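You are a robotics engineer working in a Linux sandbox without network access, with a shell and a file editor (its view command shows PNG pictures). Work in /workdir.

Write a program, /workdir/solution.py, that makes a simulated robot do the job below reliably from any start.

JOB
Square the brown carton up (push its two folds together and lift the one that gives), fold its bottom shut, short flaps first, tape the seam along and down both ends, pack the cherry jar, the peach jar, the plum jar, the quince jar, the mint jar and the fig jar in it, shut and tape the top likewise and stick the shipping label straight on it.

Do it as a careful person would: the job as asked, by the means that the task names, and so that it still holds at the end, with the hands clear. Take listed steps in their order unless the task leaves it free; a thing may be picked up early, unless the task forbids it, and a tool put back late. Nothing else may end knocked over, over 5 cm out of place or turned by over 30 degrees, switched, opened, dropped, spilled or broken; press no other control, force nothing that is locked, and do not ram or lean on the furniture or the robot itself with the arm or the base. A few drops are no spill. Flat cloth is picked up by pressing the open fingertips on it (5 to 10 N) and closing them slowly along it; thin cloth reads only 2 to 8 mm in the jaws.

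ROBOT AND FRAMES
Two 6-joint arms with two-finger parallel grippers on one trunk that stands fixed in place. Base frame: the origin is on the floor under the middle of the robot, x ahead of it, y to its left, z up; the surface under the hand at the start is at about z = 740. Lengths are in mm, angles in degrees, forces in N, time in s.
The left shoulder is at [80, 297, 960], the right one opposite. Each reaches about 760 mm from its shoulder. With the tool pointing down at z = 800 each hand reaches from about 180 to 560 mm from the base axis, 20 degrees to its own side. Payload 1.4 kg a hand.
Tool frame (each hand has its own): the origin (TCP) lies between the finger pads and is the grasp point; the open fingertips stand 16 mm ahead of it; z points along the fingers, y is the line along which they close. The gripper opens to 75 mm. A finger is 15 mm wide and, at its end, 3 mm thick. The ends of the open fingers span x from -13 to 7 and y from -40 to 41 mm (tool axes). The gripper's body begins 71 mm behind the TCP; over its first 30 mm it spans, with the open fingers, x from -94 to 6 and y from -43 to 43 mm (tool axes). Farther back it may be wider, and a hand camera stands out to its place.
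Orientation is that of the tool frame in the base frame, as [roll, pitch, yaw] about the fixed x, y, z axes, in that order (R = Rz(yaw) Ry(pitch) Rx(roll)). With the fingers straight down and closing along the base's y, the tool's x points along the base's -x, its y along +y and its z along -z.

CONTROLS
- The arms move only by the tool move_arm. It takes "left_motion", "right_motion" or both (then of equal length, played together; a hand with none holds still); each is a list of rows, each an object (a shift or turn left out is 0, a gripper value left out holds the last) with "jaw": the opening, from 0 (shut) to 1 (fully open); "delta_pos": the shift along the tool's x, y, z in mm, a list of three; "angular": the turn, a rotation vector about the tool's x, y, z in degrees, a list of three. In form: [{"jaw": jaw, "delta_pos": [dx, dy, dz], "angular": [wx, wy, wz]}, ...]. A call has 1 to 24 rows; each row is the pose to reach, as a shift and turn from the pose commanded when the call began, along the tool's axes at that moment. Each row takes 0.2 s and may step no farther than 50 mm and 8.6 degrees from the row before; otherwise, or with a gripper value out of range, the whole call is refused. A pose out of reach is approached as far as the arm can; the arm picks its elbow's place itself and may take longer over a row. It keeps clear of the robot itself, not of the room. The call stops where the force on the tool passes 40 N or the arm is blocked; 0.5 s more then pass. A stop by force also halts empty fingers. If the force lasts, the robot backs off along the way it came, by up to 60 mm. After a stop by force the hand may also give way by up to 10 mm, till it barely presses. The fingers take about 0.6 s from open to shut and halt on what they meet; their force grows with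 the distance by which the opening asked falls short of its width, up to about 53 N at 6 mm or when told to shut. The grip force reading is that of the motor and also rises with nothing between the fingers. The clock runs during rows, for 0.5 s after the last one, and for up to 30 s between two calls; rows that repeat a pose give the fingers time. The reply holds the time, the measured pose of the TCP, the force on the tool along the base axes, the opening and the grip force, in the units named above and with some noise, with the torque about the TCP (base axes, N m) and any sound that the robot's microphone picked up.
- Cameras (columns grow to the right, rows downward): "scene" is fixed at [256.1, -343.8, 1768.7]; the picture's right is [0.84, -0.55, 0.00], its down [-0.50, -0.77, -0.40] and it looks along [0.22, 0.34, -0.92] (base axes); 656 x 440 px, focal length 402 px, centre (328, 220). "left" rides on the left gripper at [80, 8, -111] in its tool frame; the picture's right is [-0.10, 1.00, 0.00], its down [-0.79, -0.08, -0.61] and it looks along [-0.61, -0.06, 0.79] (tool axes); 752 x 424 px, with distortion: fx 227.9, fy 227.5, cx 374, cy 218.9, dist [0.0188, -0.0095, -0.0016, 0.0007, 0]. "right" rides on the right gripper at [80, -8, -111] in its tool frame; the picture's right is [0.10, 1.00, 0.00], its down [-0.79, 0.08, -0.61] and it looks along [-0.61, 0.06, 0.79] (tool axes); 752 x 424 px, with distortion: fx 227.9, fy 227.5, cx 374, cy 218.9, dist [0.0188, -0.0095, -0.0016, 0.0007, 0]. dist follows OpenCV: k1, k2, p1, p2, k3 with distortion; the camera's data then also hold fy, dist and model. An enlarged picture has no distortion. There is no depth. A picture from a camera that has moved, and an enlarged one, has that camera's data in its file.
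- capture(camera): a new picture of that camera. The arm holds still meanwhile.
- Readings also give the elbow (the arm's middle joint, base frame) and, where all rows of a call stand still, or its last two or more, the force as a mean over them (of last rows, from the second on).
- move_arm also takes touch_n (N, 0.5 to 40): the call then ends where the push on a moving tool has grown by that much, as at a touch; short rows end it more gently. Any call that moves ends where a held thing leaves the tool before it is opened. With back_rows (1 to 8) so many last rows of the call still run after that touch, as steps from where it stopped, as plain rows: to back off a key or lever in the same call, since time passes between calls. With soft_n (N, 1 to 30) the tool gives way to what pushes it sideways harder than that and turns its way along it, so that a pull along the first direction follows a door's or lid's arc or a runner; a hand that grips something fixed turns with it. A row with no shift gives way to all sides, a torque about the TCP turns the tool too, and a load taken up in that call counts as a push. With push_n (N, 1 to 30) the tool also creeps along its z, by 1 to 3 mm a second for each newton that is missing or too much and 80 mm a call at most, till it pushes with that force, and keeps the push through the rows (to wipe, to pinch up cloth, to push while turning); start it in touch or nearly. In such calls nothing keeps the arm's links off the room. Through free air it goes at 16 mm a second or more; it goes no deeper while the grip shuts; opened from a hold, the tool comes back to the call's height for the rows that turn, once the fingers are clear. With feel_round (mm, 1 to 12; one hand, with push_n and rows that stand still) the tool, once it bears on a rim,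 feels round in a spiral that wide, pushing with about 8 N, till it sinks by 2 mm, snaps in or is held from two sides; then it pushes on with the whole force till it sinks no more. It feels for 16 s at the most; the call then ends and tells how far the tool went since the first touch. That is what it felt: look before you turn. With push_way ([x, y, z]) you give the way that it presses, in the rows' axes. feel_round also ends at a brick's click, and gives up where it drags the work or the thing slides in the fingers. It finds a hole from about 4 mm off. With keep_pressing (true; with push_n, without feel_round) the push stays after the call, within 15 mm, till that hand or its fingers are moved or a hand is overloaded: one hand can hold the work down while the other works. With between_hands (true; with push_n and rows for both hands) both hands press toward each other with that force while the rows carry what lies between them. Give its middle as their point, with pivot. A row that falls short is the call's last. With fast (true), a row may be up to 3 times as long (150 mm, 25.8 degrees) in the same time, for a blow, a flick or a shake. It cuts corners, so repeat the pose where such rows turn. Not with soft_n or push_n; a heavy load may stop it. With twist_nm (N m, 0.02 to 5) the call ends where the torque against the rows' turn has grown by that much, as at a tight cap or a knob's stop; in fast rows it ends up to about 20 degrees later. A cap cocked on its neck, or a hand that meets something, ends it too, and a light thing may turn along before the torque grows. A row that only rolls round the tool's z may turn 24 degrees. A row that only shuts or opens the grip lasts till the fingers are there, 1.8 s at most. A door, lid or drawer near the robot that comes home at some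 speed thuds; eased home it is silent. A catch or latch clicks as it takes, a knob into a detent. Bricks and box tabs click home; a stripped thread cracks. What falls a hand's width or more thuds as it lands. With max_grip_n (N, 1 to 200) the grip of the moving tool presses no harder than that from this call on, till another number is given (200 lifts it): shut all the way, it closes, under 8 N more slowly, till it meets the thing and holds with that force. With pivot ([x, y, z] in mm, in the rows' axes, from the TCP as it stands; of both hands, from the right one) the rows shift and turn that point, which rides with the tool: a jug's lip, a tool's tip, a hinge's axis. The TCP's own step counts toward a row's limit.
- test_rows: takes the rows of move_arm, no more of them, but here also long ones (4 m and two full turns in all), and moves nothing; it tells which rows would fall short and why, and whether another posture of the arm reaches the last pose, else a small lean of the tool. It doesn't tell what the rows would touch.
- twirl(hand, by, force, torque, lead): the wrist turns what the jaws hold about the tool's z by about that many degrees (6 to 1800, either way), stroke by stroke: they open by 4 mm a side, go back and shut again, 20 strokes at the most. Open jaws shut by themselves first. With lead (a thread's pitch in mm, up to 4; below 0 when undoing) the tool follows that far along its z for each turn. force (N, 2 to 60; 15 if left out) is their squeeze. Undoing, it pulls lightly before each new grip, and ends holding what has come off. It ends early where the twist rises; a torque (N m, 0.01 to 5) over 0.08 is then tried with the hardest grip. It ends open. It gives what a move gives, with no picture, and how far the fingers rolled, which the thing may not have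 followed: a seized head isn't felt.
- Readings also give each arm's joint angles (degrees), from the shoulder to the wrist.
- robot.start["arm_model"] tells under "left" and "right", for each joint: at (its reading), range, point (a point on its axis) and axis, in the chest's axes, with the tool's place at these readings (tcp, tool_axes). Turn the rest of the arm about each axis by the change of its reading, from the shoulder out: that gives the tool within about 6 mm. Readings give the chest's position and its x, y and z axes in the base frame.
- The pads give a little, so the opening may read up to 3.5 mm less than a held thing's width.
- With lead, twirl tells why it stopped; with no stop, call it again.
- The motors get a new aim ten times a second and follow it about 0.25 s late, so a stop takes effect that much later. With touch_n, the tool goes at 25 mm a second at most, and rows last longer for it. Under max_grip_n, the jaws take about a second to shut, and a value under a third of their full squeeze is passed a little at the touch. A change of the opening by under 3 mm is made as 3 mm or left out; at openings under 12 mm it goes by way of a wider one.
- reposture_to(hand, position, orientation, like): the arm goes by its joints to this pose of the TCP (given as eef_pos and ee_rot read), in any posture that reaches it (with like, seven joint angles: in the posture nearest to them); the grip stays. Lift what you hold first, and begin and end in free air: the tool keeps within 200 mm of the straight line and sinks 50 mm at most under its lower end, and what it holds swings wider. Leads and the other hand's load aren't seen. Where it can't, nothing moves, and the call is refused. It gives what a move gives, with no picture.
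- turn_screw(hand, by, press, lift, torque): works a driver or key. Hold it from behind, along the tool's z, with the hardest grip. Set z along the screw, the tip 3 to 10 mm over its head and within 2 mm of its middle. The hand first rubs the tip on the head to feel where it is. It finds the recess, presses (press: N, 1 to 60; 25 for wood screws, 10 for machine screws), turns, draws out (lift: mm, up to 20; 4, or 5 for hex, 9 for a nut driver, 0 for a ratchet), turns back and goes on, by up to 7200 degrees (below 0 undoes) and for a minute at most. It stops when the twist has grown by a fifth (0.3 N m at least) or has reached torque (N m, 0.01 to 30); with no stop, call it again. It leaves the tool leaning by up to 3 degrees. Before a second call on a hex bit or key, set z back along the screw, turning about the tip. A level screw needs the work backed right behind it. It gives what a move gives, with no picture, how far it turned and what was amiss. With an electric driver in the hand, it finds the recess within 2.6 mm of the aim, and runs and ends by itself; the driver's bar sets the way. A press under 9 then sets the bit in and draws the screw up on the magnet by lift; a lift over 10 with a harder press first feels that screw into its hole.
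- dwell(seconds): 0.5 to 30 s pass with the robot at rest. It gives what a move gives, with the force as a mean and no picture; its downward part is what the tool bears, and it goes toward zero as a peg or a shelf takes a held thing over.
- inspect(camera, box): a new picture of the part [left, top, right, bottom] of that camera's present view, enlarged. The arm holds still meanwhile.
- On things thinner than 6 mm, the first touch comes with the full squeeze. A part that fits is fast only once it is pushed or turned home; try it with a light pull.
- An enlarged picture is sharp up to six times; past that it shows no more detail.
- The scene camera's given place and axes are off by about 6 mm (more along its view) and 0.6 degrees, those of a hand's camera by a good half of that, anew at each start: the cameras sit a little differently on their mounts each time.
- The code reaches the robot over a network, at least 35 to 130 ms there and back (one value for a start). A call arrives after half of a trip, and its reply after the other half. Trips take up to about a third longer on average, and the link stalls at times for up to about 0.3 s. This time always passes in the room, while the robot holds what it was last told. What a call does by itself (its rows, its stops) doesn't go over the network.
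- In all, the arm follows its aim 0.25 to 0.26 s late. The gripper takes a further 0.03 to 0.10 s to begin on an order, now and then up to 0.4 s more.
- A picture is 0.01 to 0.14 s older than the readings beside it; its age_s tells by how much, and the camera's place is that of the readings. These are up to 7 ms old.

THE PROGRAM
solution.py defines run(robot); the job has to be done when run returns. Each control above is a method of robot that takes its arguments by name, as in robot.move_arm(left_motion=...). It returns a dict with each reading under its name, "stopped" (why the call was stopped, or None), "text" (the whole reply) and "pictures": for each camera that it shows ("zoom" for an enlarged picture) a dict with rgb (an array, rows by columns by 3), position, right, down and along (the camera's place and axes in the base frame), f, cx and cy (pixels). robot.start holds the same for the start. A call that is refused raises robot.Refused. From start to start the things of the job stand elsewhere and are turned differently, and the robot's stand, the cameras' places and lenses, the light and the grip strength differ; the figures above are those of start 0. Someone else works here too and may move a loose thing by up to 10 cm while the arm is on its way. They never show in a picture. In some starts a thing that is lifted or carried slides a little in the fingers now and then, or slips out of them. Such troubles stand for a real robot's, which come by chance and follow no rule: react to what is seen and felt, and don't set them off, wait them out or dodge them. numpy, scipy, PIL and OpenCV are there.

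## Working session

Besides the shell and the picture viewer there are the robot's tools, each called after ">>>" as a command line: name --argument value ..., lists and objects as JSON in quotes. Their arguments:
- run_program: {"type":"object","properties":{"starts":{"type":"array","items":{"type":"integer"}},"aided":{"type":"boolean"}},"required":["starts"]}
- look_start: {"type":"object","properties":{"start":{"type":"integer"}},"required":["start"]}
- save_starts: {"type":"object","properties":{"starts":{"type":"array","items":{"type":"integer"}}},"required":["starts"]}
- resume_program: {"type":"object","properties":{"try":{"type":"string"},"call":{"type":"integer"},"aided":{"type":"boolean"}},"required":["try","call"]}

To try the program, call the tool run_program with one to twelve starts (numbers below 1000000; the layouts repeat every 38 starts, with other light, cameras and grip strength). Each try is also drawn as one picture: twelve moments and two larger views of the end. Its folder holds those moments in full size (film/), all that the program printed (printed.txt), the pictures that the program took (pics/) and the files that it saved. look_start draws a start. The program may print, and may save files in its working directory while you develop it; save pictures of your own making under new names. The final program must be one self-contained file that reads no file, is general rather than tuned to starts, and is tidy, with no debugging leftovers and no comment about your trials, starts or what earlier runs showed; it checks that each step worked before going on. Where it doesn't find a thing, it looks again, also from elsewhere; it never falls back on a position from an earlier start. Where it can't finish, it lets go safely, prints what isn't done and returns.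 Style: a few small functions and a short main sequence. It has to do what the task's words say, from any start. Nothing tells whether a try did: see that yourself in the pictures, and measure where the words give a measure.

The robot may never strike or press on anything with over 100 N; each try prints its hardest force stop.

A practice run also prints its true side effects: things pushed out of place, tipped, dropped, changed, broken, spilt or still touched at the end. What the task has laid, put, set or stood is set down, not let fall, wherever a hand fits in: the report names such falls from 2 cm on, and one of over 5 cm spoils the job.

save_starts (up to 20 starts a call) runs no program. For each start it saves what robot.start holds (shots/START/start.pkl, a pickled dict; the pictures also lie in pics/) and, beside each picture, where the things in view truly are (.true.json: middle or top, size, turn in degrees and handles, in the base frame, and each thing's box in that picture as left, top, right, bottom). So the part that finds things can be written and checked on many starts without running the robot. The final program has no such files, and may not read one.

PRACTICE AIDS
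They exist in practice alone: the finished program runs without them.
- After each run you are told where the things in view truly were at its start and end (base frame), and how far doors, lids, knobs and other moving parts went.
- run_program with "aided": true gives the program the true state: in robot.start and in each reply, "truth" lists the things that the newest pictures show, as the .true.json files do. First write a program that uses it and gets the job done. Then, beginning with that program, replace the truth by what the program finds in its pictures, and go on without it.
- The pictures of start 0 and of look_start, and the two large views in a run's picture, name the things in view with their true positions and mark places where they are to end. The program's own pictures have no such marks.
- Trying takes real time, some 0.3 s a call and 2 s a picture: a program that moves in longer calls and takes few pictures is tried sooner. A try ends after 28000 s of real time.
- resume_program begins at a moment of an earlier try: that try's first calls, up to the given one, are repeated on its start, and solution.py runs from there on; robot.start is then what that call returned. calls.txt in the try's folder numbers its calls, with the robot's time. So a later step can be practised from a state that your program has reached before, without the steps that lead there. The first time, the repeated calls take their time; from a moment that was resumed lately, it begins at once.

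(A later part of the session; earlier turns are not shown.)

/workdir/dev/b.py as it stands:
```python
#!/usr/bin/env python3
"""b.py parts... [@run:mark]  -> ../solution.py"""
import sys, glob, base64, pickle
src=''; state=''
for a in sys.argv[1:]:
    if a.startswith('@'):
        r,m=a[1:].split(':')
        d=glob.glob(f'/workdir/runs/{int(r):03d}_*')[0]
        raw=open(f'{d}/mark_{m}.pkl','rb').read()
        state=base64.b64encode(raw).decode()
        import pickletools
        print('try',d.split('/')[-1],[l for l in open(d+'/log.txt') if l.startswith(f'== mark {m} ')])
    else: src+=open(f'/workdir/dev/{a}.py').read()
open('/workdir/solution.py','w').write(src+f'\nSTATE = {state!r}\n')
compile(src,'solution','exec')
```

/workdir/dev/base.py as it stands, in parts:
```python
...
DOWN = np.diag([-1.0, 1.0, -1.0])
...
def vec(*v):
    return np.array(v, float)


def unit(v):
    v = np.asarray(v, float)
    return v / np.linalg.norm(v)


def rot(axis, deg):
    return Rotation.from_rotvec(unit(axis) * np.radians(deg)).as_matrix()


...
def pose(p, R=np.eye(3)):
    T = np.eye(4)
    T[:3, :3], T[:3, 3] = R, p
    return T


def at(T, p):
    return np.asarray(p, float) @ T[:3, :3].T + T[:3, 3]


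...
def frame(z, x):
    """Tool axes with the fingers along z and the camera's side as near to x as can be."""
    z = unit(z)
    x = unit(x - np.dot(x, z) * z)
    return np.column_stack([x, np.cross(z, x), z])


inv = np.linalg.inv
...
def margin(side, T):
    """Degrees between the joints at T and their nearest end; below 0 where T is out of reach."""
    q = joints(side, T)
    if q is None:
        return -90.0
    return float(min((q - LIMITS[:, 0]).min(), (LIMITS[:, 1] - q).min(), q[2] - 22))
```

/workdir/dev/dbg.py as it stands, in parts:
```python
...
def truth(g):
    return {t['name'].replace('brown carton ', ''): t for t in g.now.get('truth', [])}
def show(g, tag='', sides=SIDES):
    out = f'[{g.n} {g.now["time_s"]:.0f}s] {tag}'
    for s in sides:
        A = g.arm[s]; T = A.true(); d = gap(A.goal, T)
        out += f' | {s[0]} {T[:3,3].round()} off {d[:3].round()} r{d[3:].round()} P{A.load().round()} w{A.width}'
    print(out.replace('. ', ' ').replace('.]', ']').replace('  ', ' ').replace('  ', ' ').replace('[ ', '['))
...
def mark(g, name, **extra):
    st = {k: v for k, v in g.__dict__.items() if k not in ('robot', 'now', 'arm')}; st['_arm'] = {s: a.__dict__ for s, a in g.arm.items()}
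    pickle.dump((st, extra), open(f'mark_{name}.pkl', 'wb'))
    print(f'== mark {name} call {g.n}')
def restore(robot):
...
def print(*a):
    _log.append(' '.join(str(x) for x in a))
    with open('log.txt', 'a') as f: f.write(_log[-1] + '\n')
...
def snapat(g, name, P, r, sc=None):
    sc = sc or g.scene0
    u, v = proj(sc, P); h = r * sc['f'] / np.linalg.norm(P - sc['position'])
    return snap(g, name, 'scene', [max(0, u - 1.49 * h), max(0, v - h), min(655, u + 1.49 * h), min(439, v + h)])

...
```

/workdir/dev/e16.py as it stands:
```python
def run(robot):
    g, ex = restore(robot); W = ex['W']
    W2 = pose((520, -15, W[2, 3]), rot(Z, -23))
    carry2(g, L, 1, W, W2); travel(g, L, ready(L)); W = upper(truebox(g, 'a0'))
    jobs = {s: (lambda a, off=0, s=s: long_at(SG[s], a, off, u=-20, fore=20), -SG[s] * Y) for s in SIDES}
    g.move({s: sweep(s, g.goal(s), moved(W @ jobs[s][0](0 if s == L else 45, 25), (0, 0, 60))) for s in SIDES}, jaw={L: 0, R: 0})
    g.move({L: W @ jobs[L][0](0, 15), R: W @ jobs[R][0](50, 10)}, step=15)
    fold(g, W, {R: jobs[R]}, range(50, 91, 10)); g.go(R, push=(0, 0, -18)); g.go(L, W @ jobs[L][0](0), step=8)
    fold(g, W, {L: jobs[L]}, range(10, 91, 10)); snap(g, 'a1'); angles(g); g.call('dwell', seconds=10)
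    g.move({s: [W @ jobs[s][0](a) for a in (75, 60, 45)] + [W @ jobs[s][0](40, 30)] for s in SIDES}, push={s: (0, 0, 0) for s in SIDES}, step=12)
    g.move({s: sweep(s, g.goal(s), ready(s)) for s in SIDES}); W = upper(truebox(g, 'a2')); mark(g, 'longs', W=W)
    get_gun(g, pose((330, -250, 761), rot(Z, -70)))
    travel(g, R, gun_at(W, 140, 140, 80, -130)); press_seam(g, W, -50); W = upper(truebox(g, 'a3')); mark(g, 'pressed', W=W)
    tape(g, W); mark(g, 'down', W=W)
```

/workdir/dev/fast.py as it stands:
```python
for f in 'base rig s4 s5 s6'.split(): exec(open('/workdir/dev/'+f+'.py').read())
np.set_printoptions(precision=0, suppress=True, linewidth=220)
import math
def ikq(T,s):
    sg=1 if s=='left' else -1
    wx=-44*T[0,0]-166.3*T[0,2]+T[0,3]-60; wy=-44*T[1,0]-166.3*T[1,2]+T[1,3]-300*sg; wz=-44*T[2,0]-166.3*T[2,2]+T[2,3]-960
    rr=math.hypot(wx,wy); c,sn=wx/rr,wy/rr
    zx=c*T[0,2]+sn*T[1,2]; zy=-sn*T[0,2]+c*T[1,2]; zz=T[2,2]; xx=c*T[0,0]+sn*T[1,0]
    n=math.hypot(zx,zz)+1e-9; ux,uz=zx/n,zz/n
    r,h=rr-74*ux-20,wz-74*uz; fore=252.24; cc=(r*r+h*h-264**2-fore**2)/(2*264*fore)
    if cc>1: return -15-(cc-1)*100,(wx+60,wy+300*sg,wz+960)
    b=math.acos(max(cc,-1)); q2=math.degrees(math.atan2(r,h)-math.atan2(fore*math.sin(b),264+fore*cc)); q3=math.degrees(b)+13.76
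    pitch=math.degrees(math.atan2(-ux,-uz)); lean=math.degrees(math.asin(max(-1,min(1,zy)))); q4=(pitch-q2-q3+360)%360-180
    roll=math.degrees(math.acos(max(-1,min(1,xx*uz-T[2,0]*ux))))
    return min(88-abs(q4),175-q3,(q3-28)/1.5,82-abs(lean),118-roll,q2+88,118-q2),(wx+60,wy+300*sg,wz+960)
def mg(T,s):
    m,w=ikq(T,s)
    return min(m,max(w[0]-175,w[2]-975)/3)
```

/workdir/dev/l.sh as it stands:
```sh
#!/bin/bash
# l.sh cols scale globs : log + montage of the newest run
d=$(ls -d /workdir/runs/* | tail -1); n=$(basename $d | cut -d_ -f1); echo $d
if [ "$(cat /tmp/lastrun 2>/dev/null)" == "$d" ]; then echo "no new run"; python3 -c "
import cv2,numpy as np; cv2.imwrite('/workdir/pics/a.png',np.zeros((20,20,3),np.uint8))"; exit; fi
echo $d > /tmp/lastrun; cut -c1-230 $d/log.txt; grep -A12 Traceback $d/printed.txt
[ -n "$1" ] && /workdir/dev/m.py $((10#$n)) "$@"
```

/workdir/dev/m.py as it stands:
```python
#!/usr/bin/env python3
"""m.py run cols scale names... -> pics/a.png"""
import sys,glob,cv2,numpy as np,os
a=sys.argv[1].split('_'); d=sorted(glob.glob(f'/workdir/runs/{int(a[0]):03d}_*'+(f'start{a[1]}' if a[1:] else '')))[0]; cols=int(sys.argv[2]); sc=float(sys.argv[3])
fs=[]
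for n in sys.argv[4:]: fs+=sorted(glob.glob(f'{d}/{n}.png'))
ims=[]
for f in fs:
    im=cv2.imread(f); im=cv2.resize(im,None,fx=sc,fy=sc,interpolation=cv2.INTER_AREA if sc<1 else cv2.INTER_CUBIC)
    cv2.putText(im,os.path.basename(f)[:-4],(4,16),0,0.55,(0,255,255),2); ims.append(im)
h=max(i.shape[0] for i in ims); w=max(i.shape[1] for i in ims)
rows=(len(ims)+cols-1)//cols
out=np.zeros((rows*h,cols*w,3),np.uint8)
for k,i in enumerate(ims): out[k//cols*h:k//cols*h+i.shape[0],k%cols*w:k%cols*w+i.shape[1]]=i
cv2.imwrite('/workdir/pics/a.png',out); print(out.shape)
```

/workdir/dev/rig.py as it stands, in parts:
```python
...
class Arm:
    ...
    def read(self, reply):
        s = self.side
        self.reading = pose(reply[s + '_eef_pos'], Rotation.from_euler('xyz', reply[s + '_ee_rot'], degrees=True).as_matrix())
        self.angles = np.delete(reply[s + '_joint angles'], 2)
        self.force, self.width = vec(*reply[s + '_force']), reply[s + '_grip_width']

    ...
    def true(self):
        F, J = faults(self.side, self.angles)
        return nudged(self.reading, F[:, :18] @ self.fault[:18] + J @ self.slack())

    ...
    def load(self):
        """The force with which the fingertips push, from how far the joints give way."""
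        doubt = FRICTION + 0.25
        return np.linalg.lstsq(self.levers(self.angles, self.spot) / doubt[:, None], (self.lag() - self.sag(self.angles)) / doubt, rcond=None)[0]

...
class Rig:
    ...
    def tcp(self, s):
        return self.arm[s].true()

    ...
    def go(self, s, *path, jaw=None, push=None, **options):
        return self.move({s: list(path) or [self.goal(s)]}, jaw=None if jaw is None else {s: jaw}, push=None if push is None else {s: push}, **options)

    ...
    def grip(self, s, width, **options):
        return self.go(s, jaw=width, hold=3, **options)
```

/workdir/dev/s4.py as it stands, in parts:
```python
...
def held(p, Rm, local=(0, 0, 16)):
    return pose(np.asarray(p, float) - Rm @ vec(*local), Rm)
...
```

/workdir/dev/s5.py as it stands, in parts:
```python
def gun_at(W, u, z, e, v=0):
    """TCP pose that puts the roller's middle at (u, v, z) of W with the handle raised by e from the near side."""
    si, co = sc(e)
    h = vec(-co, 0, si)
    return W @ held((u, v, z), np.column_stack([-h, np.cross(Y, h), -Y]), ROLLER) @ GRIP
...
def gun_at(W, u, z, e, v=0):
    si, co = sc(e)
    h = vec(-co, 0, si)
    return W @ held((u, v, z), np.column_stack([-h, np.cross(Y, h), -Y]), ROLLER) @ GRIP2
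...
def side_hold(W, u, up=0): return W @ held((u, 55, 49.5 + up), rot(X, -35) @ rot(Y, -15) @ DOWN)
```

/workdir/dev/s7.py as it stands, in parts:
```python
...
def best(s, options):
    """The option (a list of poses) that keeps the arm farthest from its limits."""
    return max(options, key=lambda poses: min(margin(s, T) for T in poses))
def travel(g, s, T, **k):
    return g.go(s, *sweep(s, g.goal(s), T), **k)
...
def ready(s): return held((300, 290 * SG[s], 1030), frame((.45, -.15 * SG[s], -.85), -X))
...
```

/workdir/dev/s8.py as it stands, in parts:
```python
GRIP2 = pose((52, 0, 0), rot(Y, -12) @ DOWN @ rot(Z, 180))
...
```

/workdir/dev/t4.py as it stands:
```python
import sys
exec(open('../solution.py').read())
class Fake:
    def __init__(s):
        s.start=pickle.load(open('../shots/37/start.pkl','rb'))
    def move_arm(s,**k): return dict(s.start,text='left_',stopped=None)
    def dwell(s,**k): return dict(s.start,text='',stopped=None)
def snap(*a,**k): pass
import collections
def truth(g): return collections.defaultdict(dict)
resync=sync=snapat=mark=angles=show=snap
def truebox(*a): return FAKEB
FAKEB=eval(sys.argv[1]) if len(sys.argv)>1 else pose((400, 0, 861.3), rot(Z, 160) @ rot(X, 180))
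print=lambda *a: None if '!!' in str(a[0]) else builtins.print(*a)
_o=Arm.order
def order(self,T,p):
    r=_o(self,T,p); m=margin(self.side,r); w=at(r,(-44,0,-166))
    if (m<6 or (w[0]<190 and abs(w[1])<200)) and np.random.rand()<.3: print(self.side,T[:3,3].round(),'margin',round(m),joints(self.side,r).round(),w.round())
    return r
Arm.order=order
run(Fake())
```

View /workdir/pics/a.png

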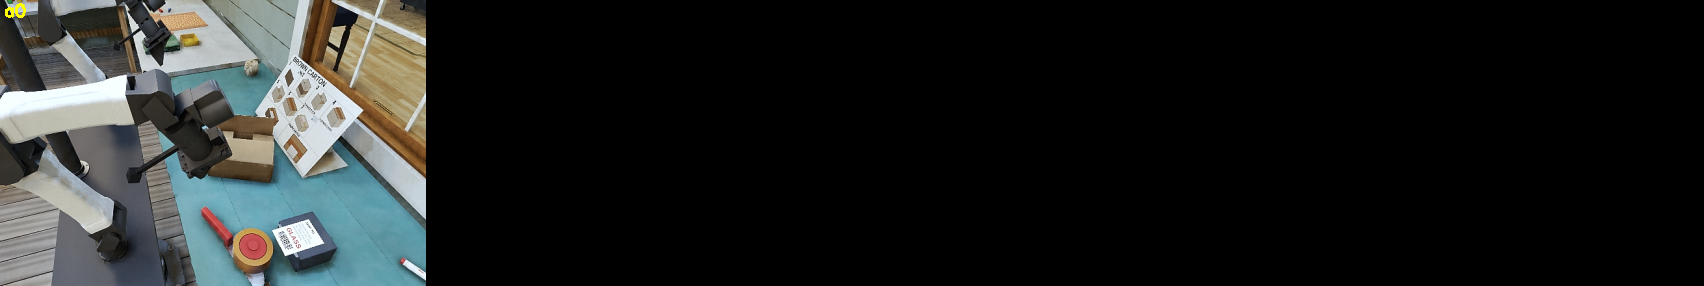

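```bash
cd /workdir/dev; sed -i 's/u=-20, fore=20/u=-50, fore=32/; s/pose((520, -15/pose((505, -15/' e16.py
./b.py base rig calv dbg s4 s5 s6 s7 s8 e16 @49:long1; python3 t4.py "pose((495,-26,787.2),rot(Z,-26))" | grep -v "^[0-9t]" | tail -12
```

```text
try 049_start37 ['== mark long1 call 407\n']
carry margin 48.929352755242235
[ 22.4  34.9 -18.9 -57.6   4.7   3.5]
None
right [284.  86. 992.] margin 31 [ 71.  -0. 144. -53. 105. -47.] [ 154.  -30. 1062.]
right [276.  90. 982.] margin 30 [ 73.   2. 145. -57. 108. -50.] [ 144.  -24. 1050.]
right [276.  90. 976.] margin 29 [ 73.   4. 146. -59. 108. -50.] [ 144.  -24. 1044.]
right [279.  88. 962.] margin 24 [ 72.   6. 147. -64. 106. -52.] [ 149.  -27. 1031.]
```

>>> resume_program --try "049_start37" --call 407 --aided true

```text
start 37: the program ran to its end; ended at 990 s after 66 calls; force stops 0; side effects: post carton front top is still touched; post tape gun is still touched; picture: runs/052_start37/film.png
truly, at the start (base frame, mm): brown carton middle [440.0, 110.0, 742.0], turned -90.0 degrees; cherry jar middle [634.0, 268.0, 770.0], turned 34.0 degrees; brown carton inside top [400.0, 110.0, 818.0], turned -90.0 degrees; peach jar middle [479.0, 336.0, 770.0], turned -90.0 degrees; plum jar middle [425.0, 478.0, 770.0], turned -170.0 degrees; quince jar middle [345.0, 316.0, 770.0], turned 68.0 degrees; mint jar middle [628.0, 180.0, 770.0], turned 109.0 degrees; fig jar middle [629.0, 368.0, 770.0], turned 34.0 degrees; shipping label middle [525.0, -390.0, 815.0], turned -90.0 degrees; brown carton back bottom flap middle [356.0, -40.0, 751.0], turned to 0.0 degrees (shut 90.0, open 0.0); brown carton right bottom flap middle [360.0, -75.0, 744.0], turned to -0.0 degrees (shut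 90.0, open 0.0); brown carton left bottom flap middle [360.0, 145.0, 748.0], turned to 0.0 degrees (shut 90.0, open 0.0); brown carton front bottom flap middle [356.0, 110.0, 742.0], turned to 0.0 degrees (shut 90.0, open 0.0); brown carton back wall middle [440.0, -40.0, 751.0], turned to 178.0 degrees (shut 90.0, open 0.0); brown carton right wall middle [440.0, -75.0, 744.0], turned to 2.0 degrees (shut 90.0, open 0.0); brown carton left wall middle [440.0, 145.0, 748.0], turned to 2.0 degrees (shut 90.0, open 0.0)
truly, at the end (base frame, mm): brown carton middle [524.0, 44.0, 787.0], turned -27.0 degrees; shipping label middle [525.0, -390.0, 815.0], turned -90.0 degrees; brown carton front top flap middle [507.0, 10.0, 833.0], turned to 90.2 degrees (shut 90.0, open 0.0); brown carton left top flap middle [424.0, 9.0, 829.0], turned to 89.9 degrees (shut 90.0, open 0.0); red tape gun middle [315.0, 71.0, 899.0], turned -24.0 degrees; brown carton left wall middle [390.0, 26.0, 787.0], turned to 89.7 degrees (shut 90.0, open 0.0); brown carton back top flap middle [472.0, -59.0, 833.0], turned to 90.2 degrees (shut 90.0, open 0.0); brown carton right top flap middle [555.0, -59.0, 829.0], turned to 89.9 degrees (shut 90.0, open 0.0); brown carton back wall middle [455.0, -93.0, 787.0], turned to 90.3 degrees (shut 90.0, open 0.0); brown carton right wall middle [589.0, -76.0, 787.0], turned to 89.7 degrees (shut 90.0, open 0.0); leaflet middle [789.0, 50.0, 873.0], turned -90.0 degrees
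truly, parts that move: brown carton back bottom flap turns from 90 (shut) to 0 (open) degrees: 0 at the start, 0 to 0 on the way, 0 at the end; brown carton right bottom flap turns from 90 (shut) to 0 (open) degrees: -0 at the start, -0 to -0 on the way, -0 at the end; brown carton left bottom flap turns from 90 (shut) to 0 (open) degrees: 0 at the start, 0 to 0 on the way, 0 at the end; brown carton front bottom flap turns from 90 (shut) to 0 (open) degrees: 0 at the start, 0 to 0 on the way, 0 at the end; brown carton back wall turns from 90 (shut) to 0 (open) degrees: 178 at the start, 90.3 to 178 on the way, 90.3 at the end; brown carton right wall turns from 90 (shut) to 0 (open) degrees: 2 at the start, 2 to 89.7 on the way, 89.7 at the end; brown carton left wall turns from 90 (shut) to 0 (open) degrees: 2 at the start, 2 to 89.7 on the way, 89.7 at the end; brown carton left top flap turns from 90 (shut) to 0 (open) degrees: 86.8 at the start, 86.8 to 90 on the way, 89.9 at the end
```

```bash
cd /workdir/dev; ./l.sh 4 0.65 'a*' 't?' 'ct*'
```

```text
/workdir/runs/052_start37
carry margin 48.929352755242235
[410 881s] pinch | l [480 24 875] off [-0 -5 -0] r[-0 -0 -1] P[1 -1 -2] w2.5
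[411 885s] carried | l [528 43 875] off [-7 -12 0] r[-1 1 -3] P[6 1 -5] w2.5
[-0.3  0.1  0.8 -1.7  3.4  1.8]
       btf:51 bw:90 ftf:-1 ltf:87 lw:90 rtf:87 [('bro', [524.0, 44.0, 787.0], -27.0, 90)]
       box [489.5 -24.6 787. ] x [-89.  45.   0.] z [ -0.  -0. 100.]
50 {'r': (3.0, -1, 2)}
60 {'r': (2.7, -1, 2)}
70 {'r': (2.5, -1, 3)}
80 {'r': (1.9, -2, 4)}
90 {'r': (1.0, -2, 1)}
10 {'l': (3.0, 4, 3)}
20 {'l': (4.7, 6, 3)}
30 {'l': (7.1, 4, 3)}
40 {'l': (8.8, 2, 4)}
50 {'l': (9.4, -3, 5)}
60 {'l': (8.4, -3, 4)}
70 {'l': (7.1, -4, 4)}
80 {'l': (5.4, -2, 5)}
90 {'l': (4.5, -1, 5)}
       btf:90 bw:90 ftf:90 ltf:90 lw:90 rtf:90 rw:90 [('bro', [524.0, 44.0, 787.0], -27.0, 90)]
       btf:52 bw:90 ftf:52 ltf:87 lw:90 rtf:87 rw:90 [('bro', [524.0, 44.0, 787.0], -27.0, 90)]
       box [489.5 -24.8 787. ] x [-89.  45.  -0.] z [  0.   0. 100.]
== mark longs call 438
[442 941s] held | r [349 -299 761] off [1 0 -0] r[-0 -1 1] P[0 -0 1] w21.8
[443 944s] lifted | r [348 -296 911] off [1 2 -0] r[0 0 1] P[-0 -1 1] w21.8
{'name': 'red tape gun', 'centre': [383.0, -337.0, 920.0], 'size': [307.0, 125.0, 58.0], 'yaw': -69.0, 'tilt': 1, 'foot_top_z': [889.0, 951.0], 'handles': [[333.0, -256.0, 921.0]]}
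[450 958s] pressed | l [436 5 844] off [-1 3 -6] r[1 0 -1] P[1 0 -17] w44.8 | r [558 -198 1111] off [-2 0 1] r[0 1 -0] P[1 2 0] w21.8
       btf:90 bw:90 ftf:90 ltf:90 lw:90 rtf:90 rw:90 [('bro', [524.0, 44.0, 787.0], -27.0, 90)]
       box [489.5 -24.8 787. ] x [-89.  45.  -0.] z [  0.   0. 100.]
== mark pressed call 451
       btf:90 bw:90 ews:-0 ftf:90 ltf:90 lw:90 rtf:90 rw:90 [('bro', [524.0, 44.0, 787.0], -27.0, 90)]
t0 roller [136.3  -1.8 -10.2] P [ 0.4  2.9 -1.1] lag [-0.1  0.1 -0.4 -5.  -0.3 -0.1]
   >> ['heard: rip']
t1 roller [126.1  -0.1  -8.4] P [-4.4 -0.   0.5] lag [ 0.4 -0.5 -0.1  0.1 -3.5  4.8]
   >> ['heard: rip, snap, rip']
t2 roller [128.    3.6  54.2] P [-4.8 -2.7  2.2] lag [ 0.3 -0.7 -0.4  1.2 -4.1  4.7]
t2b roller [131.5   2.6  78.8] P [ 0.1 -0.7  0.7] lag [-0.  -0.5 -0.8 -3.  -0.2 -1.2]
t3 roller [102.9  -1.6  67.4] P [-0.2  0.3  0.4] lag [ 0.2 -0.4 -1.1 -3.   0.2 -0.3]
   >> ['heard: rip']
       btf:90 bw:90 ftf:90 ltf:90 lw:90 rtf:90 rw:90 [('bro', [524.0, 44.0, 787.0], -27.0, 90)]
t4 roller [98.   6.3 67.7] P [-0.4 -2.2 -5.7] lag [-0.   0.1  0.2  2.2  0.6 -0.1]
   >> ['heard: rip, rip, rip, rip']
       btf:90 bw:90 ftf:90 ltf:90 lw:90 rtf:90 rw:90 [('bro', [524.0, 44.0, 787.0], -27.0, 90)]
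t5 roller [-103.8    1.3   67.7] P [-0.2  0.7 -5. ] lag [ 0.2  0.1  0.  -0.2  0.4  0.4]
t6 roller [-134.7   -3.7   27.6] P [-0.3 -0.2  1.7] lag [ 0.1  0.1 -0.1 -5.2  0.9 -3.2]
   >> ['heard: rip']
t7 roller [-133.4    1.7   26.4] P [ 6.4  4.4 -2.7] lag [-0.6 -0.6 -0.4 -3.5  1.7 -5.9]
   >> ['heard: snap, rip']
       btf:90 bw:90 ftf:90 ltf:90 lw:90 rtf:90 rw:90 [('bro', [524.0, 44.0, 787.0], -27.0, 90)]
t8 roller [-133.8    5.5  -13.1] P [3.7 0.2 0. ] lag [-0.3 -0.2 -0.2 -3.3  2.7 -5.9]
== mark down call 473
(858, 1956, 3)
```

View /workdir/pics/a.png

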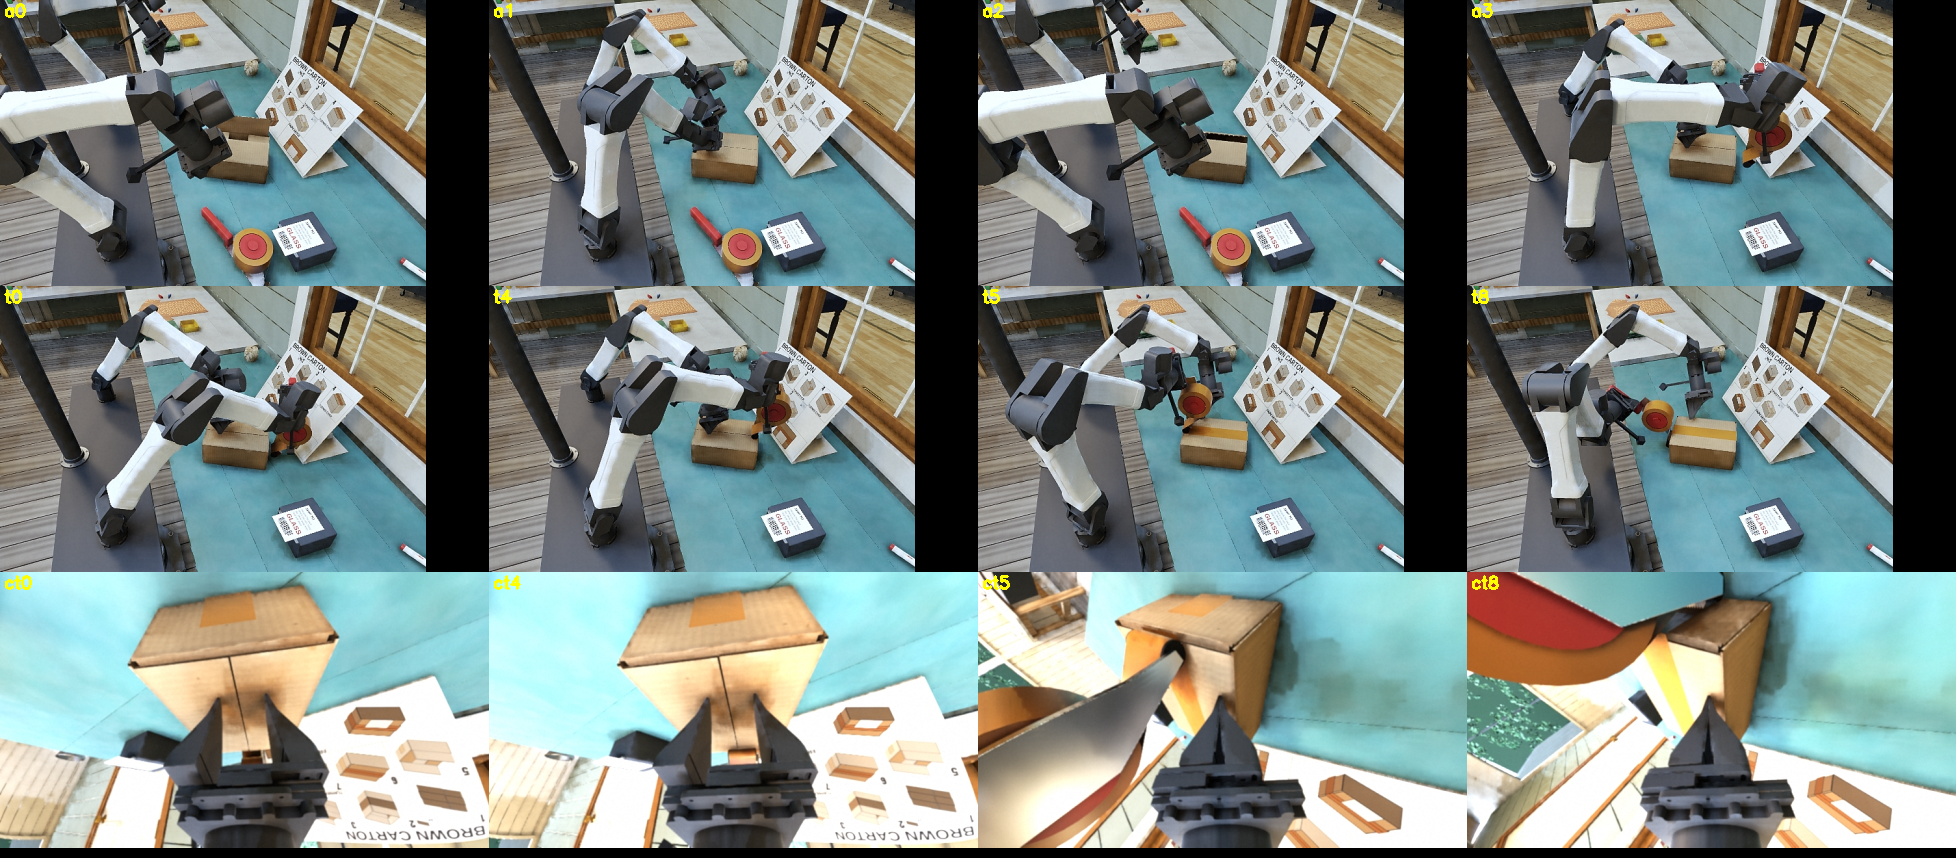

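```bash
cd /workdir/dev
cat > e17.py <<'EOF'
def run(robot):
    g, ex = restore(robot); W = ex['W']
    A = g.arm[R]; P = lambda u, z: W[:3, :3] @ vec(u, 0, z)
    def look(n, pic=False):
        if pic: snapat(g, n, at(W, (140, 0, 30)), 75)
        t = truth(g).get('red tape gun', {})
        print(n, 'roller', at(inv(W) @ g.tcp(R), A.spot), 'P', W[:3, :3].T @ A.load(), t.get('centre'), t.get('yaw'), t.get('tilt'))
    G = lambda *a: gun_at(W, *a)
    g.go(R, G(150, 90, 85), G(145, -8, 85)); look('t0', True)
    g.go(R, G(128, -8, 85), push=P(-5, 0), step=4); look('t1', True)
    for k, z in enumerate((0, 8, 16, 24, 32, 40, 50)):
        g.go(R, G(128, z, 85), push=P(-5, 2), step=8); look(f'u{k}', k % 2 == 0)
    g.go(R, G(127, 72, 83), push=P(0, 3), step=5); look('v0', True)
    g.go(R, G(104, 68, 83), push=P(0, 0), step=5); look('v1', True)
    g.go(R, G(96, 64, 83), push=P(0, -8), step=5); look('v2', True)
    print(truth(g).keys())
EOF
./b.py base rig calv dbg s4 s5 s6 s7 s8 e17 @52:pressed
```

```text
try 052_start37 ['== mark pressed call 451\n']
```

>>> resume_program --try "052_start37" --call 451 --aided true

```text
start 37: the program ran to its end; ended at 974 s after 21 calls; force stops 0; side effects: post carton back top is still touched; post carton front top is still touched; post tape gun is still touched; picture: runs/053_start37/film.png
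truly, at the start (base frame, mm): brown carton middle [440.0, 110.0, 742.0], turned -90.0 degrees; cherry jar middle [634.0, 268.0, 770.0], turned 34.0 degrees; brown carton inside top [400.0, 110.0, 818.0], turned -90.0 degrees; peach jar middle [479.0, 336.0, 770.0], turned -90.0 degrees; plum jar middle [425.0, 478.0, 770.0], turned -170.0 degrees; quince jar middle [345.0, 316.0, 770.0], turned 68.0 degrees; mint jar middle [628.0, 180.0, 770.0], turned 109.0 degrees; fig jar middle [629.0, 368.0, 770.0], turned 34.0 degrees; shipping label middle [525.0, -390.0, 815.0], turned -90.0 degrees; brown carton back bottom flap middle [356.0, -40.0, 751.0], turned to 0.0 degrees (shut 90.0, open 0.0); brown carton right bottom flap middle [360.0, -75.0, 744.0], turned to -0.0 degrees (shut 90.0, open 0.0); brown carton left bottom flap middle [360.0, 145.0, 748.0], turned to 0.0 degrees (shut 90.0, open 0.0); brown carton front bottom flap middle [356.0, 110.0, 742.0], turned to 0.0 degrees (shut 90.0, open 0.0); brown carton back wall middle [440.0, -40.0, 751.0], turned to 178.0 degrees (shut 90.0, open 0.0); brown carton right wall middle [440.0, -75.0, 744.0], turned to 2.0 degrees (shut 90.0, open 0.0); brown carton left wall middle [440.0, 145.0, 748.0], turned to 2.0 degrees (shut 90.0, open 0.0)
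truly, at the end (base frame, mm): brown carton middle [524.0, 44.0, 787.0], turned -27.0 degrees; peach jar middle [506.0, 8.0, 774.0], turned -152.0 degrees; quince jar middle [571.0, -22.0, 778.0], turned -20.0 degrees; shipping label middle [525.0, -390.0, 815.0], turned -90.0 degrees; brown carton left top flap middle [424.0, 9.0, 829.0], turned to 90.0 degrees (shut 90.0, open 0.0); brown carton front top flap middle [507.0, 10.0, 833.0], turned to 90.2 degrees (shut 90.0, open 0.0); red tape gun middle [609.0, -82.0, 993.0], turned -18.0 degrees; brown carton back top flap middle [472.0, -59.0, 833.0], turned to 90.3 degrees (shut 90.0, open 0.0); brown carton left wall middle [390.0, 26.0, 787.0], turned to 89.6 degrees (shut 90.0, open 0.0); brown carton back wall middle [455.0, -93.0, 787.0], turned to 90.4 degrees (shut 90.0, open 0.0); brown carton right top flap middle [555.0, -58.0, 829.0], turned to 90.0 degrees (shut 90.0, open 0.0); brown carton right wall middle [589.0, -76.0, 787.0], turned to 89.6 degrees (shut 90.0, open 0.0); leaflet middle [789.0, 50.0, 873.0], turned -90.0 degrees; label feeder middle [551.0, -390.0, 777.0], turned -90.0 degrees
truly, parts that move: brown carton back bottom flap turns from 90 (shut) to 0 (open) degrees: 0 at the start, 0 to 0 on the way, 0 at the end; brown carton right bottom flap turns from 90 (shut) to 0 (open) degrees: -0 at the start, -0 to -0 on the way, -0 at the end; brown carton left bottom flap turns from 90 (shut) to 0 (open) degrees: 0 at the start, 0 to 0 on the way, 0 at the end; brown carton front bottom flap turns from 90 (shut) to 0 (open) degrees: 0 at the start, 0 to 0 on the way, 0 at the end; brown carton back wall turns from 90 (shut) to 0 (open) degrees: 178 at the start, 90.3 to 178 on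 the way, 90.4 at the end; brown carton right wall turns from 90 (shut) to 0 (open) degrees: 2 at the start, 2 to 89.7 on the way, 89.6 at the end; brown carton left wall turns from 90 (shut) to 0 (open) degrees: 2 at the start, 2 to 89.7 on the way, 89.6 at the end; brown carton left top flap turns from 90 (shut) to 0 (open) degrees: 86.8 at the start, 86.8 to 90 on the way, 90 at the end
```

```bash
cd /workdir/dev; ./l.sh 3 0.8 't?' 'u?' 'v?'
```

```text
/workdir/runs/053_start37
t0 roller [135.8  -2.6 -10.3] P [ 0.5  3.1 -0.9] [652.0, -104.0, 915.0] -32.0 90
   >> ['heard: rip']
t1 roller [126.5   1.6  -7.8] P [-4.4 -0.7  0.7] [639.0, -98.0, 914.0] -21.0 90
   >> ['heard: rip']
u0 roller [127.8   4.    5. ] P [-4.7 -2.9  1.7] [639.0, -96.0, 926.0] -17.0 91
   >> ['heard: snap, rip']
u1 roller [127.9   3.9  12.1] P [-4.8 -3.9  2.7] [639.0, -96.0, 934.0] -17.0 91
u2 roller [127.9   4.2  19.5] P [-4.8 -4.1  2.8] [639.0, -96.0, 941.0] -17.0 91
u3 roller [127.8   3.9  29.4] P [-4.8 -3.6  2.3] [638.0, -97.0, 951.0] -16.0 91
u4 roller [127.7   4.   36.4] P [-4.7 -4.5  3.1] [639.0, -96.0, 958.0] -18.0 91
   >> ['heard: rip']
u5 roller [127.7   3.8  44.9] P [-4.8 -3.5  2. ] [638.0, -97.0, 967.0] -17.0 91
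u6 roller [127.8   4.1  53.4] P [-4.9 -5.1  3.6] [639.0, -96.0, 975.0] -18.0 91
v0 roller [125.6   3.   73.9] P [ 0.1 -2.9  3. ] [635.0, -94.0, 1000.0] -23.0 91
v1 roller [104.7   0.9  67.5] P [-0.3 -0.6  0.9] [616.0, -85.0, 993.0] -22.0 91
   >> ['heard: rip']
v2 roller [101.2   3.6  67.7] P [-0.5 -1.2 -6.5] [609.0, -82.0, 993.0] -18.0 91
dict_keys(['brown carton', 'peach jar', 'quince jar', 'shipping label', 'left top flap', 'front top flap', 'red tape gun', 'back top flap', 'left wall', 'back wall', 'right top flap', 'right wall', 'leaflet', 'label feeder'])
(1056, 1575, 3)
```

View /workdir/pics/a.png

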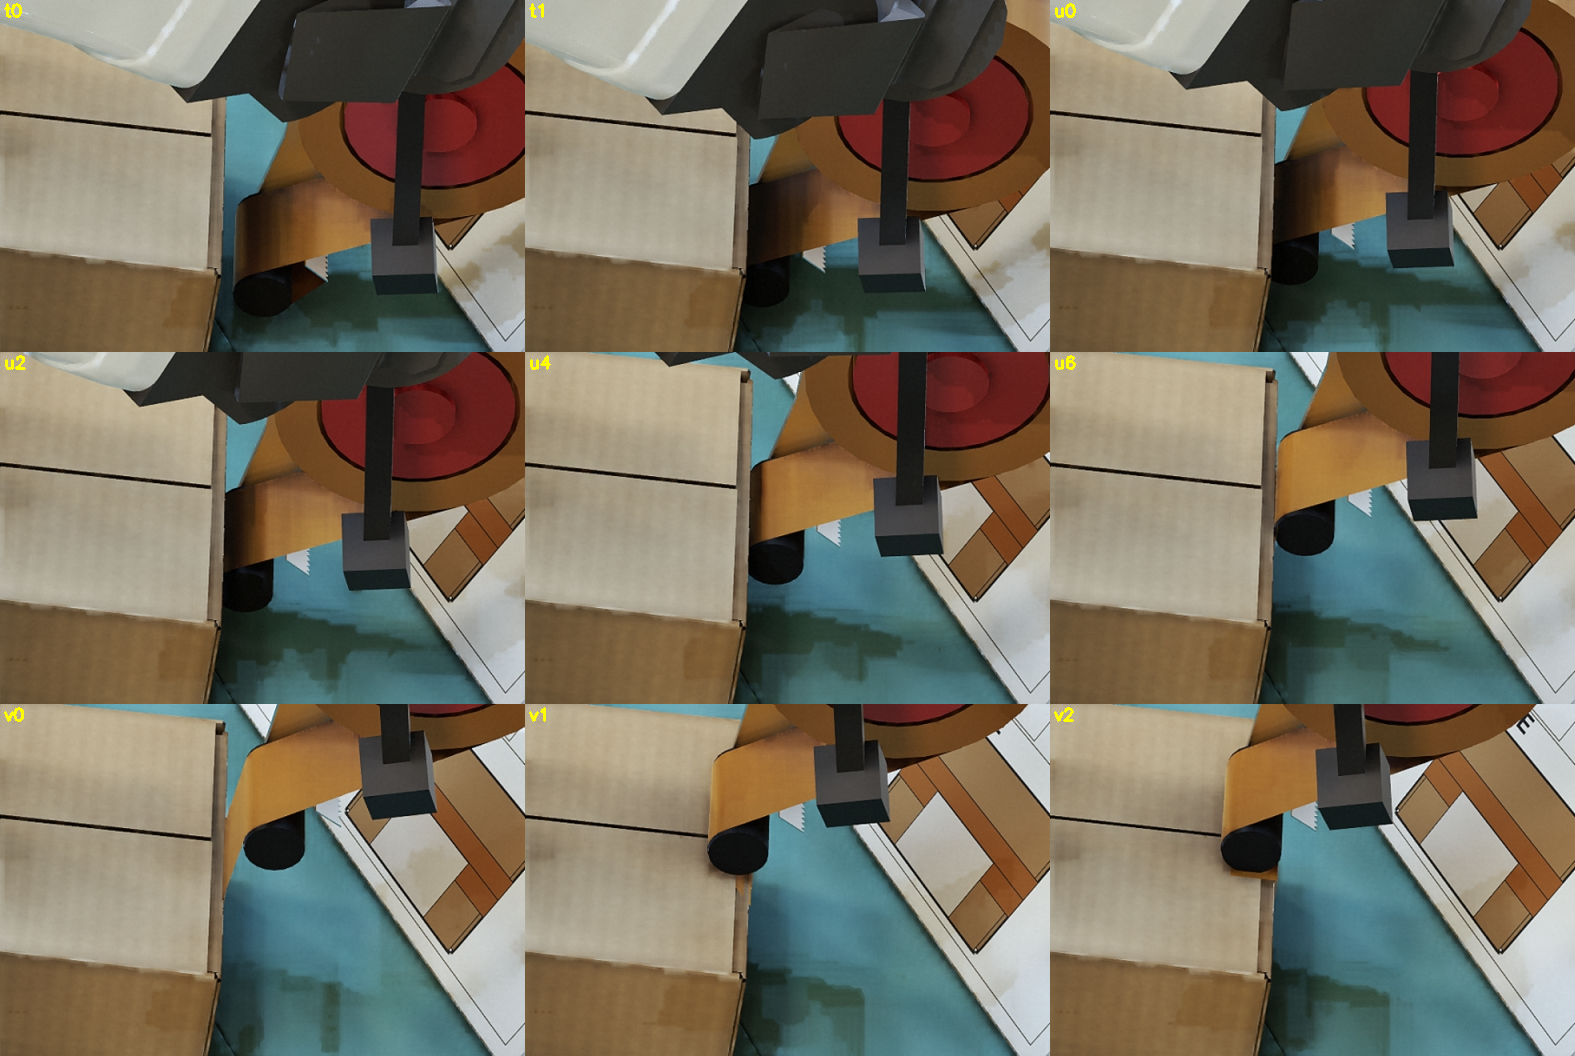

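```bash
cd /workdir/dev; python3 - <<'EOF'
import json,glob
for n in (37,29):
  for f in sorted(glob.glob(f'/workdir/shots/{n}/pics/*.true.json')):
    for t in json.load(open(f))['things']:
        if 'label' in t['name'] or 'gun' in t['name'] or 'leaflet' in t['name']: print(n,f[-20:],t)
EOF
cat > e18.py <<'EOF'
def eye(s, p, target, up=Z):
    """tool pose whose camera is at p and looks at target"""
    along = unit(np.asarray(target, float) - p); best = None
    for spin in range(-180, 180, 10):
        Rc = frame(along, up) @ rot(Z, spin)
        T = held(p, Rc @ rot(Y, 37.6), (80, 0, -111))
        m = min(margin(s, T), 25) - abs(spin) / 40
        if best is None or m > best[0]: best = (m, T)
    print('eye margin', best[0], best[1][:3, 3])
    return best[1]
def run(robot):
    g, ex = restore(robot); W = ex['W']
    A = g.arm[R]; P = lambda u, z: W[:3, :3] @ vec(u, 0, z); G = lambda *a: gun_at(W, *a)
    g.go(R, G(-140, -5, 45), push=P(0, 0), step=8); print(1); g.go(R, G(-145, 30, 50), step=8); print(2)
    g.go(R, G(-150, 70, 60), step=8); print(3); snap(g, 'a0', L); g.go(R, G(-150, 110, 70), step=8); print(4); g.go(R, G(-100, 130, 70, -60), step=12); print(5); g.go(R, G(-60, 130, 70, -120), step=12); print(6)
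    g.go(L, side_hold(W, -50, 40), push=(0, 0, 0)); g.go(L, W @ held((-60, 0, 90), rot(Y, -15) @ DOWN)); snap(g, 'a1', L, (226, 0, 526, 170)); travel(g, L, ready(L))
    Gp = pose((330, -250, 761), rot(Z, -70)); up = lambda z: Gp @ pose((0, 0, z)) @ GRIP2
    travel(g, R, up(130)); g.go(R, up(15), step=15); g.go(R, up(-1), step=4); show(g, 'down', [R])
    A.burden = (0, vec(0, 0, 0)); A.spot = vec(0, 0, 12)
    g.grip(R, 50); g.go(R, up(130)); mark(g, 'parked', W=W)
    travel(g, R, eye(R, vec(690, -260, 940), at(W, (113, 0, 0)))); snap(g, 'a2', R); snap(g, 'a3', R, (276, 150, 476, 270))
    travel(g, R, eye(R, vec(440, -390, 1000), (525, -390, 815))); snap(g, 'a4', R); snapat(g, 'a5', vec(525, -390, 800), 80)
EOF
./b.py base rig calv dbg s4 s5 s6 s7 s8 e18 @52:down;  python3 t4.py "pose((495,-26,787.2),rot(Z,-26))" | grep -v "^[0-9t]" | tail -12
```

```text
37 s/000_left.true.json {'name': 'shipping label', 'centre': [525.0, -390.0, 815.0], 'size': [76.0, 114.0, 0.0], 'yaw': -90.0, 'tilt': 0, 'foot_top_z': [814.0, 816.0], 'box': [69, 280, 118, 315]}
37 /000_right.true.json {'name': 'shipping label', 'centre': [525.0, -390.0, 815.0], 'size': [76.0, 114.0, 0.0], 'yaw': -90.0, 'tilt': 0, 'foot_top_z': [814.0, 816.0], 'box': [102, 226, 180, 279]}
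37 /000_scene.true.json {'name': 'shipping label', 'centre': [525.0, -390.0, 815.0], 'size': [76.0, 114.0, 0.0], 'yaw': -90.0, 'tilt': 0, 'foot_top_z': [814.0, 816.0], 'box': [418, 337, 498, 394]}
29 s/000_left.true.json {'name': 'shipping label', 'centre': [525.0, -390.0, 815.0], 'size': [76.0, 114.0, 0.0], 'yaw': -90.0, 'tilt': 0, 'foot_top_z': [814.0, 816.0], 'box': [-15, 267, 68, 309]}
29 s/000_left.true.json {'name': 'red tape gun', 'centre': [449.0, -246.0, 769.0], 'size': [307.0, 125.0, 58.0], 'yaw': 10.0, 'tilt': 0, 'foot_top_z': [740.0, 798.0], 'handles': [[360.0, -279.0, 769.0]], 'box': [-25, 159, 151, 305]}
29 s/000_left.true.json {'name': 'label feeder', 'centre': [551.0, -390.0, 777.0], 'size': [120.0, 118.0, 75.0], 'yaw': -90.0, 'tilt': 0, 'foot_top_z': [740.0, 815.0], 'box': [-9, 251, 119, 317]}
29 /000_right.true.json {'name': 'shipping label', 'centre': [525.0, -390.0, 815.0], 'size': [76.0, 114.0, 0.0], 'yaw': -90.0, 'tilt': 0, 'foot_top_z': [814.0, 816.0], 'box': [335, 239, 384, 289]}
29 /000_right.true.json {'name': 'red tape gun', 'centre': [449.0, -246.0, 769.0], 'size': [307.0, 125.0, 58.0], 'yaw': 10.0, 'tilt': 0, 'foot_top_z': [740.0, 798.0], 'handles': [[360.0, -279.0, 769.0]], 'box': [407, 124, 488, 292]}
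29 /000_right.true.json {'name': 'label feeder', 'centre': [551.0, -390.0, 777.0], 'size': [120.0, 118.0, 75.0], 'yaw': -90.0, 'tilt': 0, 'foot_top_z': [740.0, 815.0], 'box': [322, 225, 395, 297]}
29 /000_scene.true.json {'name': 'shipping label', 'centre': [525.0, -390.0, 815.0], 'size': [76.0, 114.0, 0.0], 'yaw': -90.0, 'tilt': 0, 'foot_top_z': [814.0, 816.0], 'box': [498, 176, 534, 220]}
29 /000_scene.true.json {'name': 'red tape gun', 'centre': [449.0, -246.0, 769.0], 'size': [307.0, 125.0, 58.0], 'yaw': 10.0, 'tilt': 0, 'foot_top_z': [740.0, 798.0], 'handles': [[360.0, -279.0, 769.0]], 'box': [423, 169, 481, 295]}
29 /000_scene.true.json {'name': 'label feeder', 'centre': [551.0, -390.0, 777.0], 'size': [120.0, 118.0, 75.0], 'yaw': -90.0, 'tilt': 0, 'foot_top_z': [740.0, 815.0], 'box': [482, 166, 542, 218]}
try 052_start37 ['== mark down call 473\n']
right [286.  88. 983.] margin 32 [ 69.  -0. 143. -51. 102. -38.] [ 162.  -29. 1062.]
right [289.  87. 989.] margin 33 [ 69.  -2. 142. -48. 101. -37.] [ 166.  -31. 1070.]
right [ 299.   81. 1016.] margin 37 [ 65.  -7. 138. -39.  96. -32.] [ 181.  -40. 1102.]
right [ 302.   80. 1023.] margin 38 [ 64.  -8. 137. -37.  95. -31.] [ 185.  -42. 1109.]
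eye margin -13.43503323937847 [ 640.3 -163.9  856.3]
right [ 534. -216.  897.] margin 5 [  13.   37.   74.   61.   81. -113.] [ 488. -204. 1069.]
right [ 600. -186.  880.] margin 0 [  11.   53.   50.   66.   72. -118.] [ 547. -205. 1050.]
right [ 617. -178.  873.] margin 0 [  10.   57.   44.   67.   69. -118.] [ 561. -207. 1041.]
right [ 640. -164.  856.] margin 0 [   9.   64.   36.   63.   63. -118.] [ 583. -213. 1019.]
eye margin 23.5 [ 499.1 -386.2  876.6]
right [ 639. -185.  852.] margin 2 [   7.   63.   38.   62.   62. -116.] [ 585. -232. 1020.]
right [ 639. -192.  850.] margin 6 [   7.   63.   39.   61.   61. -112.] [ 586. -239. 1019.]
```

```bash
cd /workdir/dev; python3 - <<'EOF'
exec(open('fast.py').read()); s=open('e18.py').read(); exec(s[:s.index('def run')])
W=pose((489,-25,787),rot(Z,-27))
for p in ((640,-300,950),(660,-330,900),(650,-280,1000),(620,-330,950),(640,-400,900)):
    eye(R,vec(*p),at(W,(113,0,0)))
EOF
```

```text
eye margin 8.498669021249675 [ 618. -193.  867.]
eye margin -3.773129081644882 [ 629. -210.  843.]
eye margin -1.8056307381675367 [ 625. -189.  901.]
eye margin 12.31399836219596 [ 608. -218.  873.]
eye margin 1.258617494513345 [ 624. -271.  857.]
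```

```bash
cd /workdir/dev; sed -i 's/vec(690, -260, 940)/vec(630, -320, 960)/' e18.py; ./b.py base rig calv dbg s4 s5 s6 s7 s8 e18 @52:down
```

```text
try 052_start37 ['== mark down call 473\n']
```

>>> resume_program --try "052_start37" --call 473 --aided true

```text
start 37: the program ran to its end; ended at 1036 s after 23 calls; force stops 0; side effects: none; picture: runs/054_start37/film.png
truly, at the start (base frame, mm): brown carton middle [440.0, 110.0, 742.0], turned -90.0 degrees; cherry jar middle [634.0, 268.0, 770.0], turned 34.0 degrees; brown carton inside top [400.0, 110.0, 818.0], turned -90.0 degrees; peach jar middle [479.0, 336.0, 770.0], turned -90.0 degrees; plum jar middle [425.0, 478.0, 770.0], turned -170.0 degrees; quince jar middle [345.0, 316.0, 770.0], turned 68.0 degrees; mint jar middle [628.0, 180.0, 770.0], turned 109.0 degrees; fig jar middle [629.0, 368.0, 770.0], turned 34.0 degrees; shipping label middle [525.0, -390.0, 815.0], turned -90.0 degrees; brown carton back bottom flap middle [356.0, -40.0, 751.0], turned to 0.0 degrees (shut 90.0, open 0.0); brown carton right bottom flap middle [360.0, -75.0, 744.0], turned to -0.0 degrees (shut 90.0, open 0.0); brown carton left bottom flap middle [360.0, 145.0, 748.0], turned to 0.0 degrees (shut 90.0, open 0.0); brown carton front bottom flap middle [356.0, 110.0, 742.0], turned to 0.0 degrees (shut 90.0, open 0.0); brown carton back wall middle [440.0, -40.0, 751.0], turned to 178.0 degrees (shut 90.0, open 0.0); brown carton right wall middle [440.0, -75.0, 744.0], turned to 2.0 degrees (shut 90.0, open 0.0); brown carton left wall middle [440.0, 145.0, 748.0], turned to 2.0 degrees (shut 90.0, open 0.0)
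truly, at the end (base frame, mm): brown carton middle [524.0, 44.0, 787.0], turned -27.0 degrees; shipping label middle [525.0, -390.0, 815.0], turned -90.0 degrees; label feeder middle [551.0, -390.0, 777.0], turned -90.0 degrees; red tape gun middle [387.0, -339.0, 769.0], turned -69.0 degrees; brown carton back wall middle [455.0, -94.0, 787.0], turned to 90.3 degrees (shut 90.0, open 0.0); brown carton back top flap middle [472.0, -60.0, 833.0], turned to 90.1 degrees (shut 90.0, open 0.0); brown carton right wall middle [589.0, -76.0, 787.0], turned to 89.7 degrees (shut 90.0, open 0.0); brown carton right top flap middle [555.0, -59.0, 829.0], turned to 89.9 degrees (shut 90.0, open 0.0); brown carton back bottom flap middle [472.0, -60.0, 742.0], turned to 90.0 degrees (shut 90.0, open 0.0); brown carton left top flap middle [424.0, 9.0, 829.0], turned to 89.9 degrees (shut 90.0, open 0.0); brown carton left wall middle [390.0, 26.0, 787.0], turned to 89.7 degrees (shut 90.0, open 0.0); marker pen middle [820.0, -570.0, 749.0], turned -65.0 degrees; brown carton front top flap middle [507.0, 10.0, 833.0], turned to 90.2 degrees (shut 90.0, open 0.0)
truly, parts that move: brown carton back bottom flap turns from 90 (shut) to 0 (open) degrees: 0 at the start, 0 to 90 on the way, 90 at the end; brown carton right bottom flap turns from 90 (shut) to 0 (open) degrees: -0 at the start, -0 to 89.7 on the way, 89.7 at the end; brown carton left bottom flap turns from 90 (shut) to 0 (open) degrees: 0 at the start, 0 to 89.7 on the way, 89.7 at the end; brown carton front bottom flap turns from 90 (shut) to 0 (open) degrees: 0 at the start, 0 to 0 on the way, 0 at the end; brown carton back wall turns from 90 (shut) to 0 (open) degrees: 178 at the start, 90.3 to 178 on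 the way, 90.3 at the end; brown carton right wall turns from 90 (shut) to 0 (open) degrees: 2 at the start, 2 to 89.7 on the way, 89.7 at the end; brown carton left wall turns from 90 (shut) to 0 (open) degrees: 2 at the start, 2 to 89.7 on the way, 89.7 at the end; brown carton left top flap turns from 90 (shut) to 0 (open) degrees: 90 at the start, 89.9 to 90 on the way, 89.9 at the end
```

```bash
cd /workdir/dev; ./l.sh 3 0.8 'a?'
```

```text
/workdir/runs/054_start37
1
2
3
   >> ['heard: snap']
4
5
6
[487 1018s] down | r [350 -301 760] off [2 -3 0] r[-1 0 1] P[-0 -0 -0] w21.8
== mark parked call 489
eye margin 10.399623104535763 [ 613.8 -211.5  878.2]
eye margin 23.5 [ 499.1 -386.2  876.6]
(704, 1806, 3)
```

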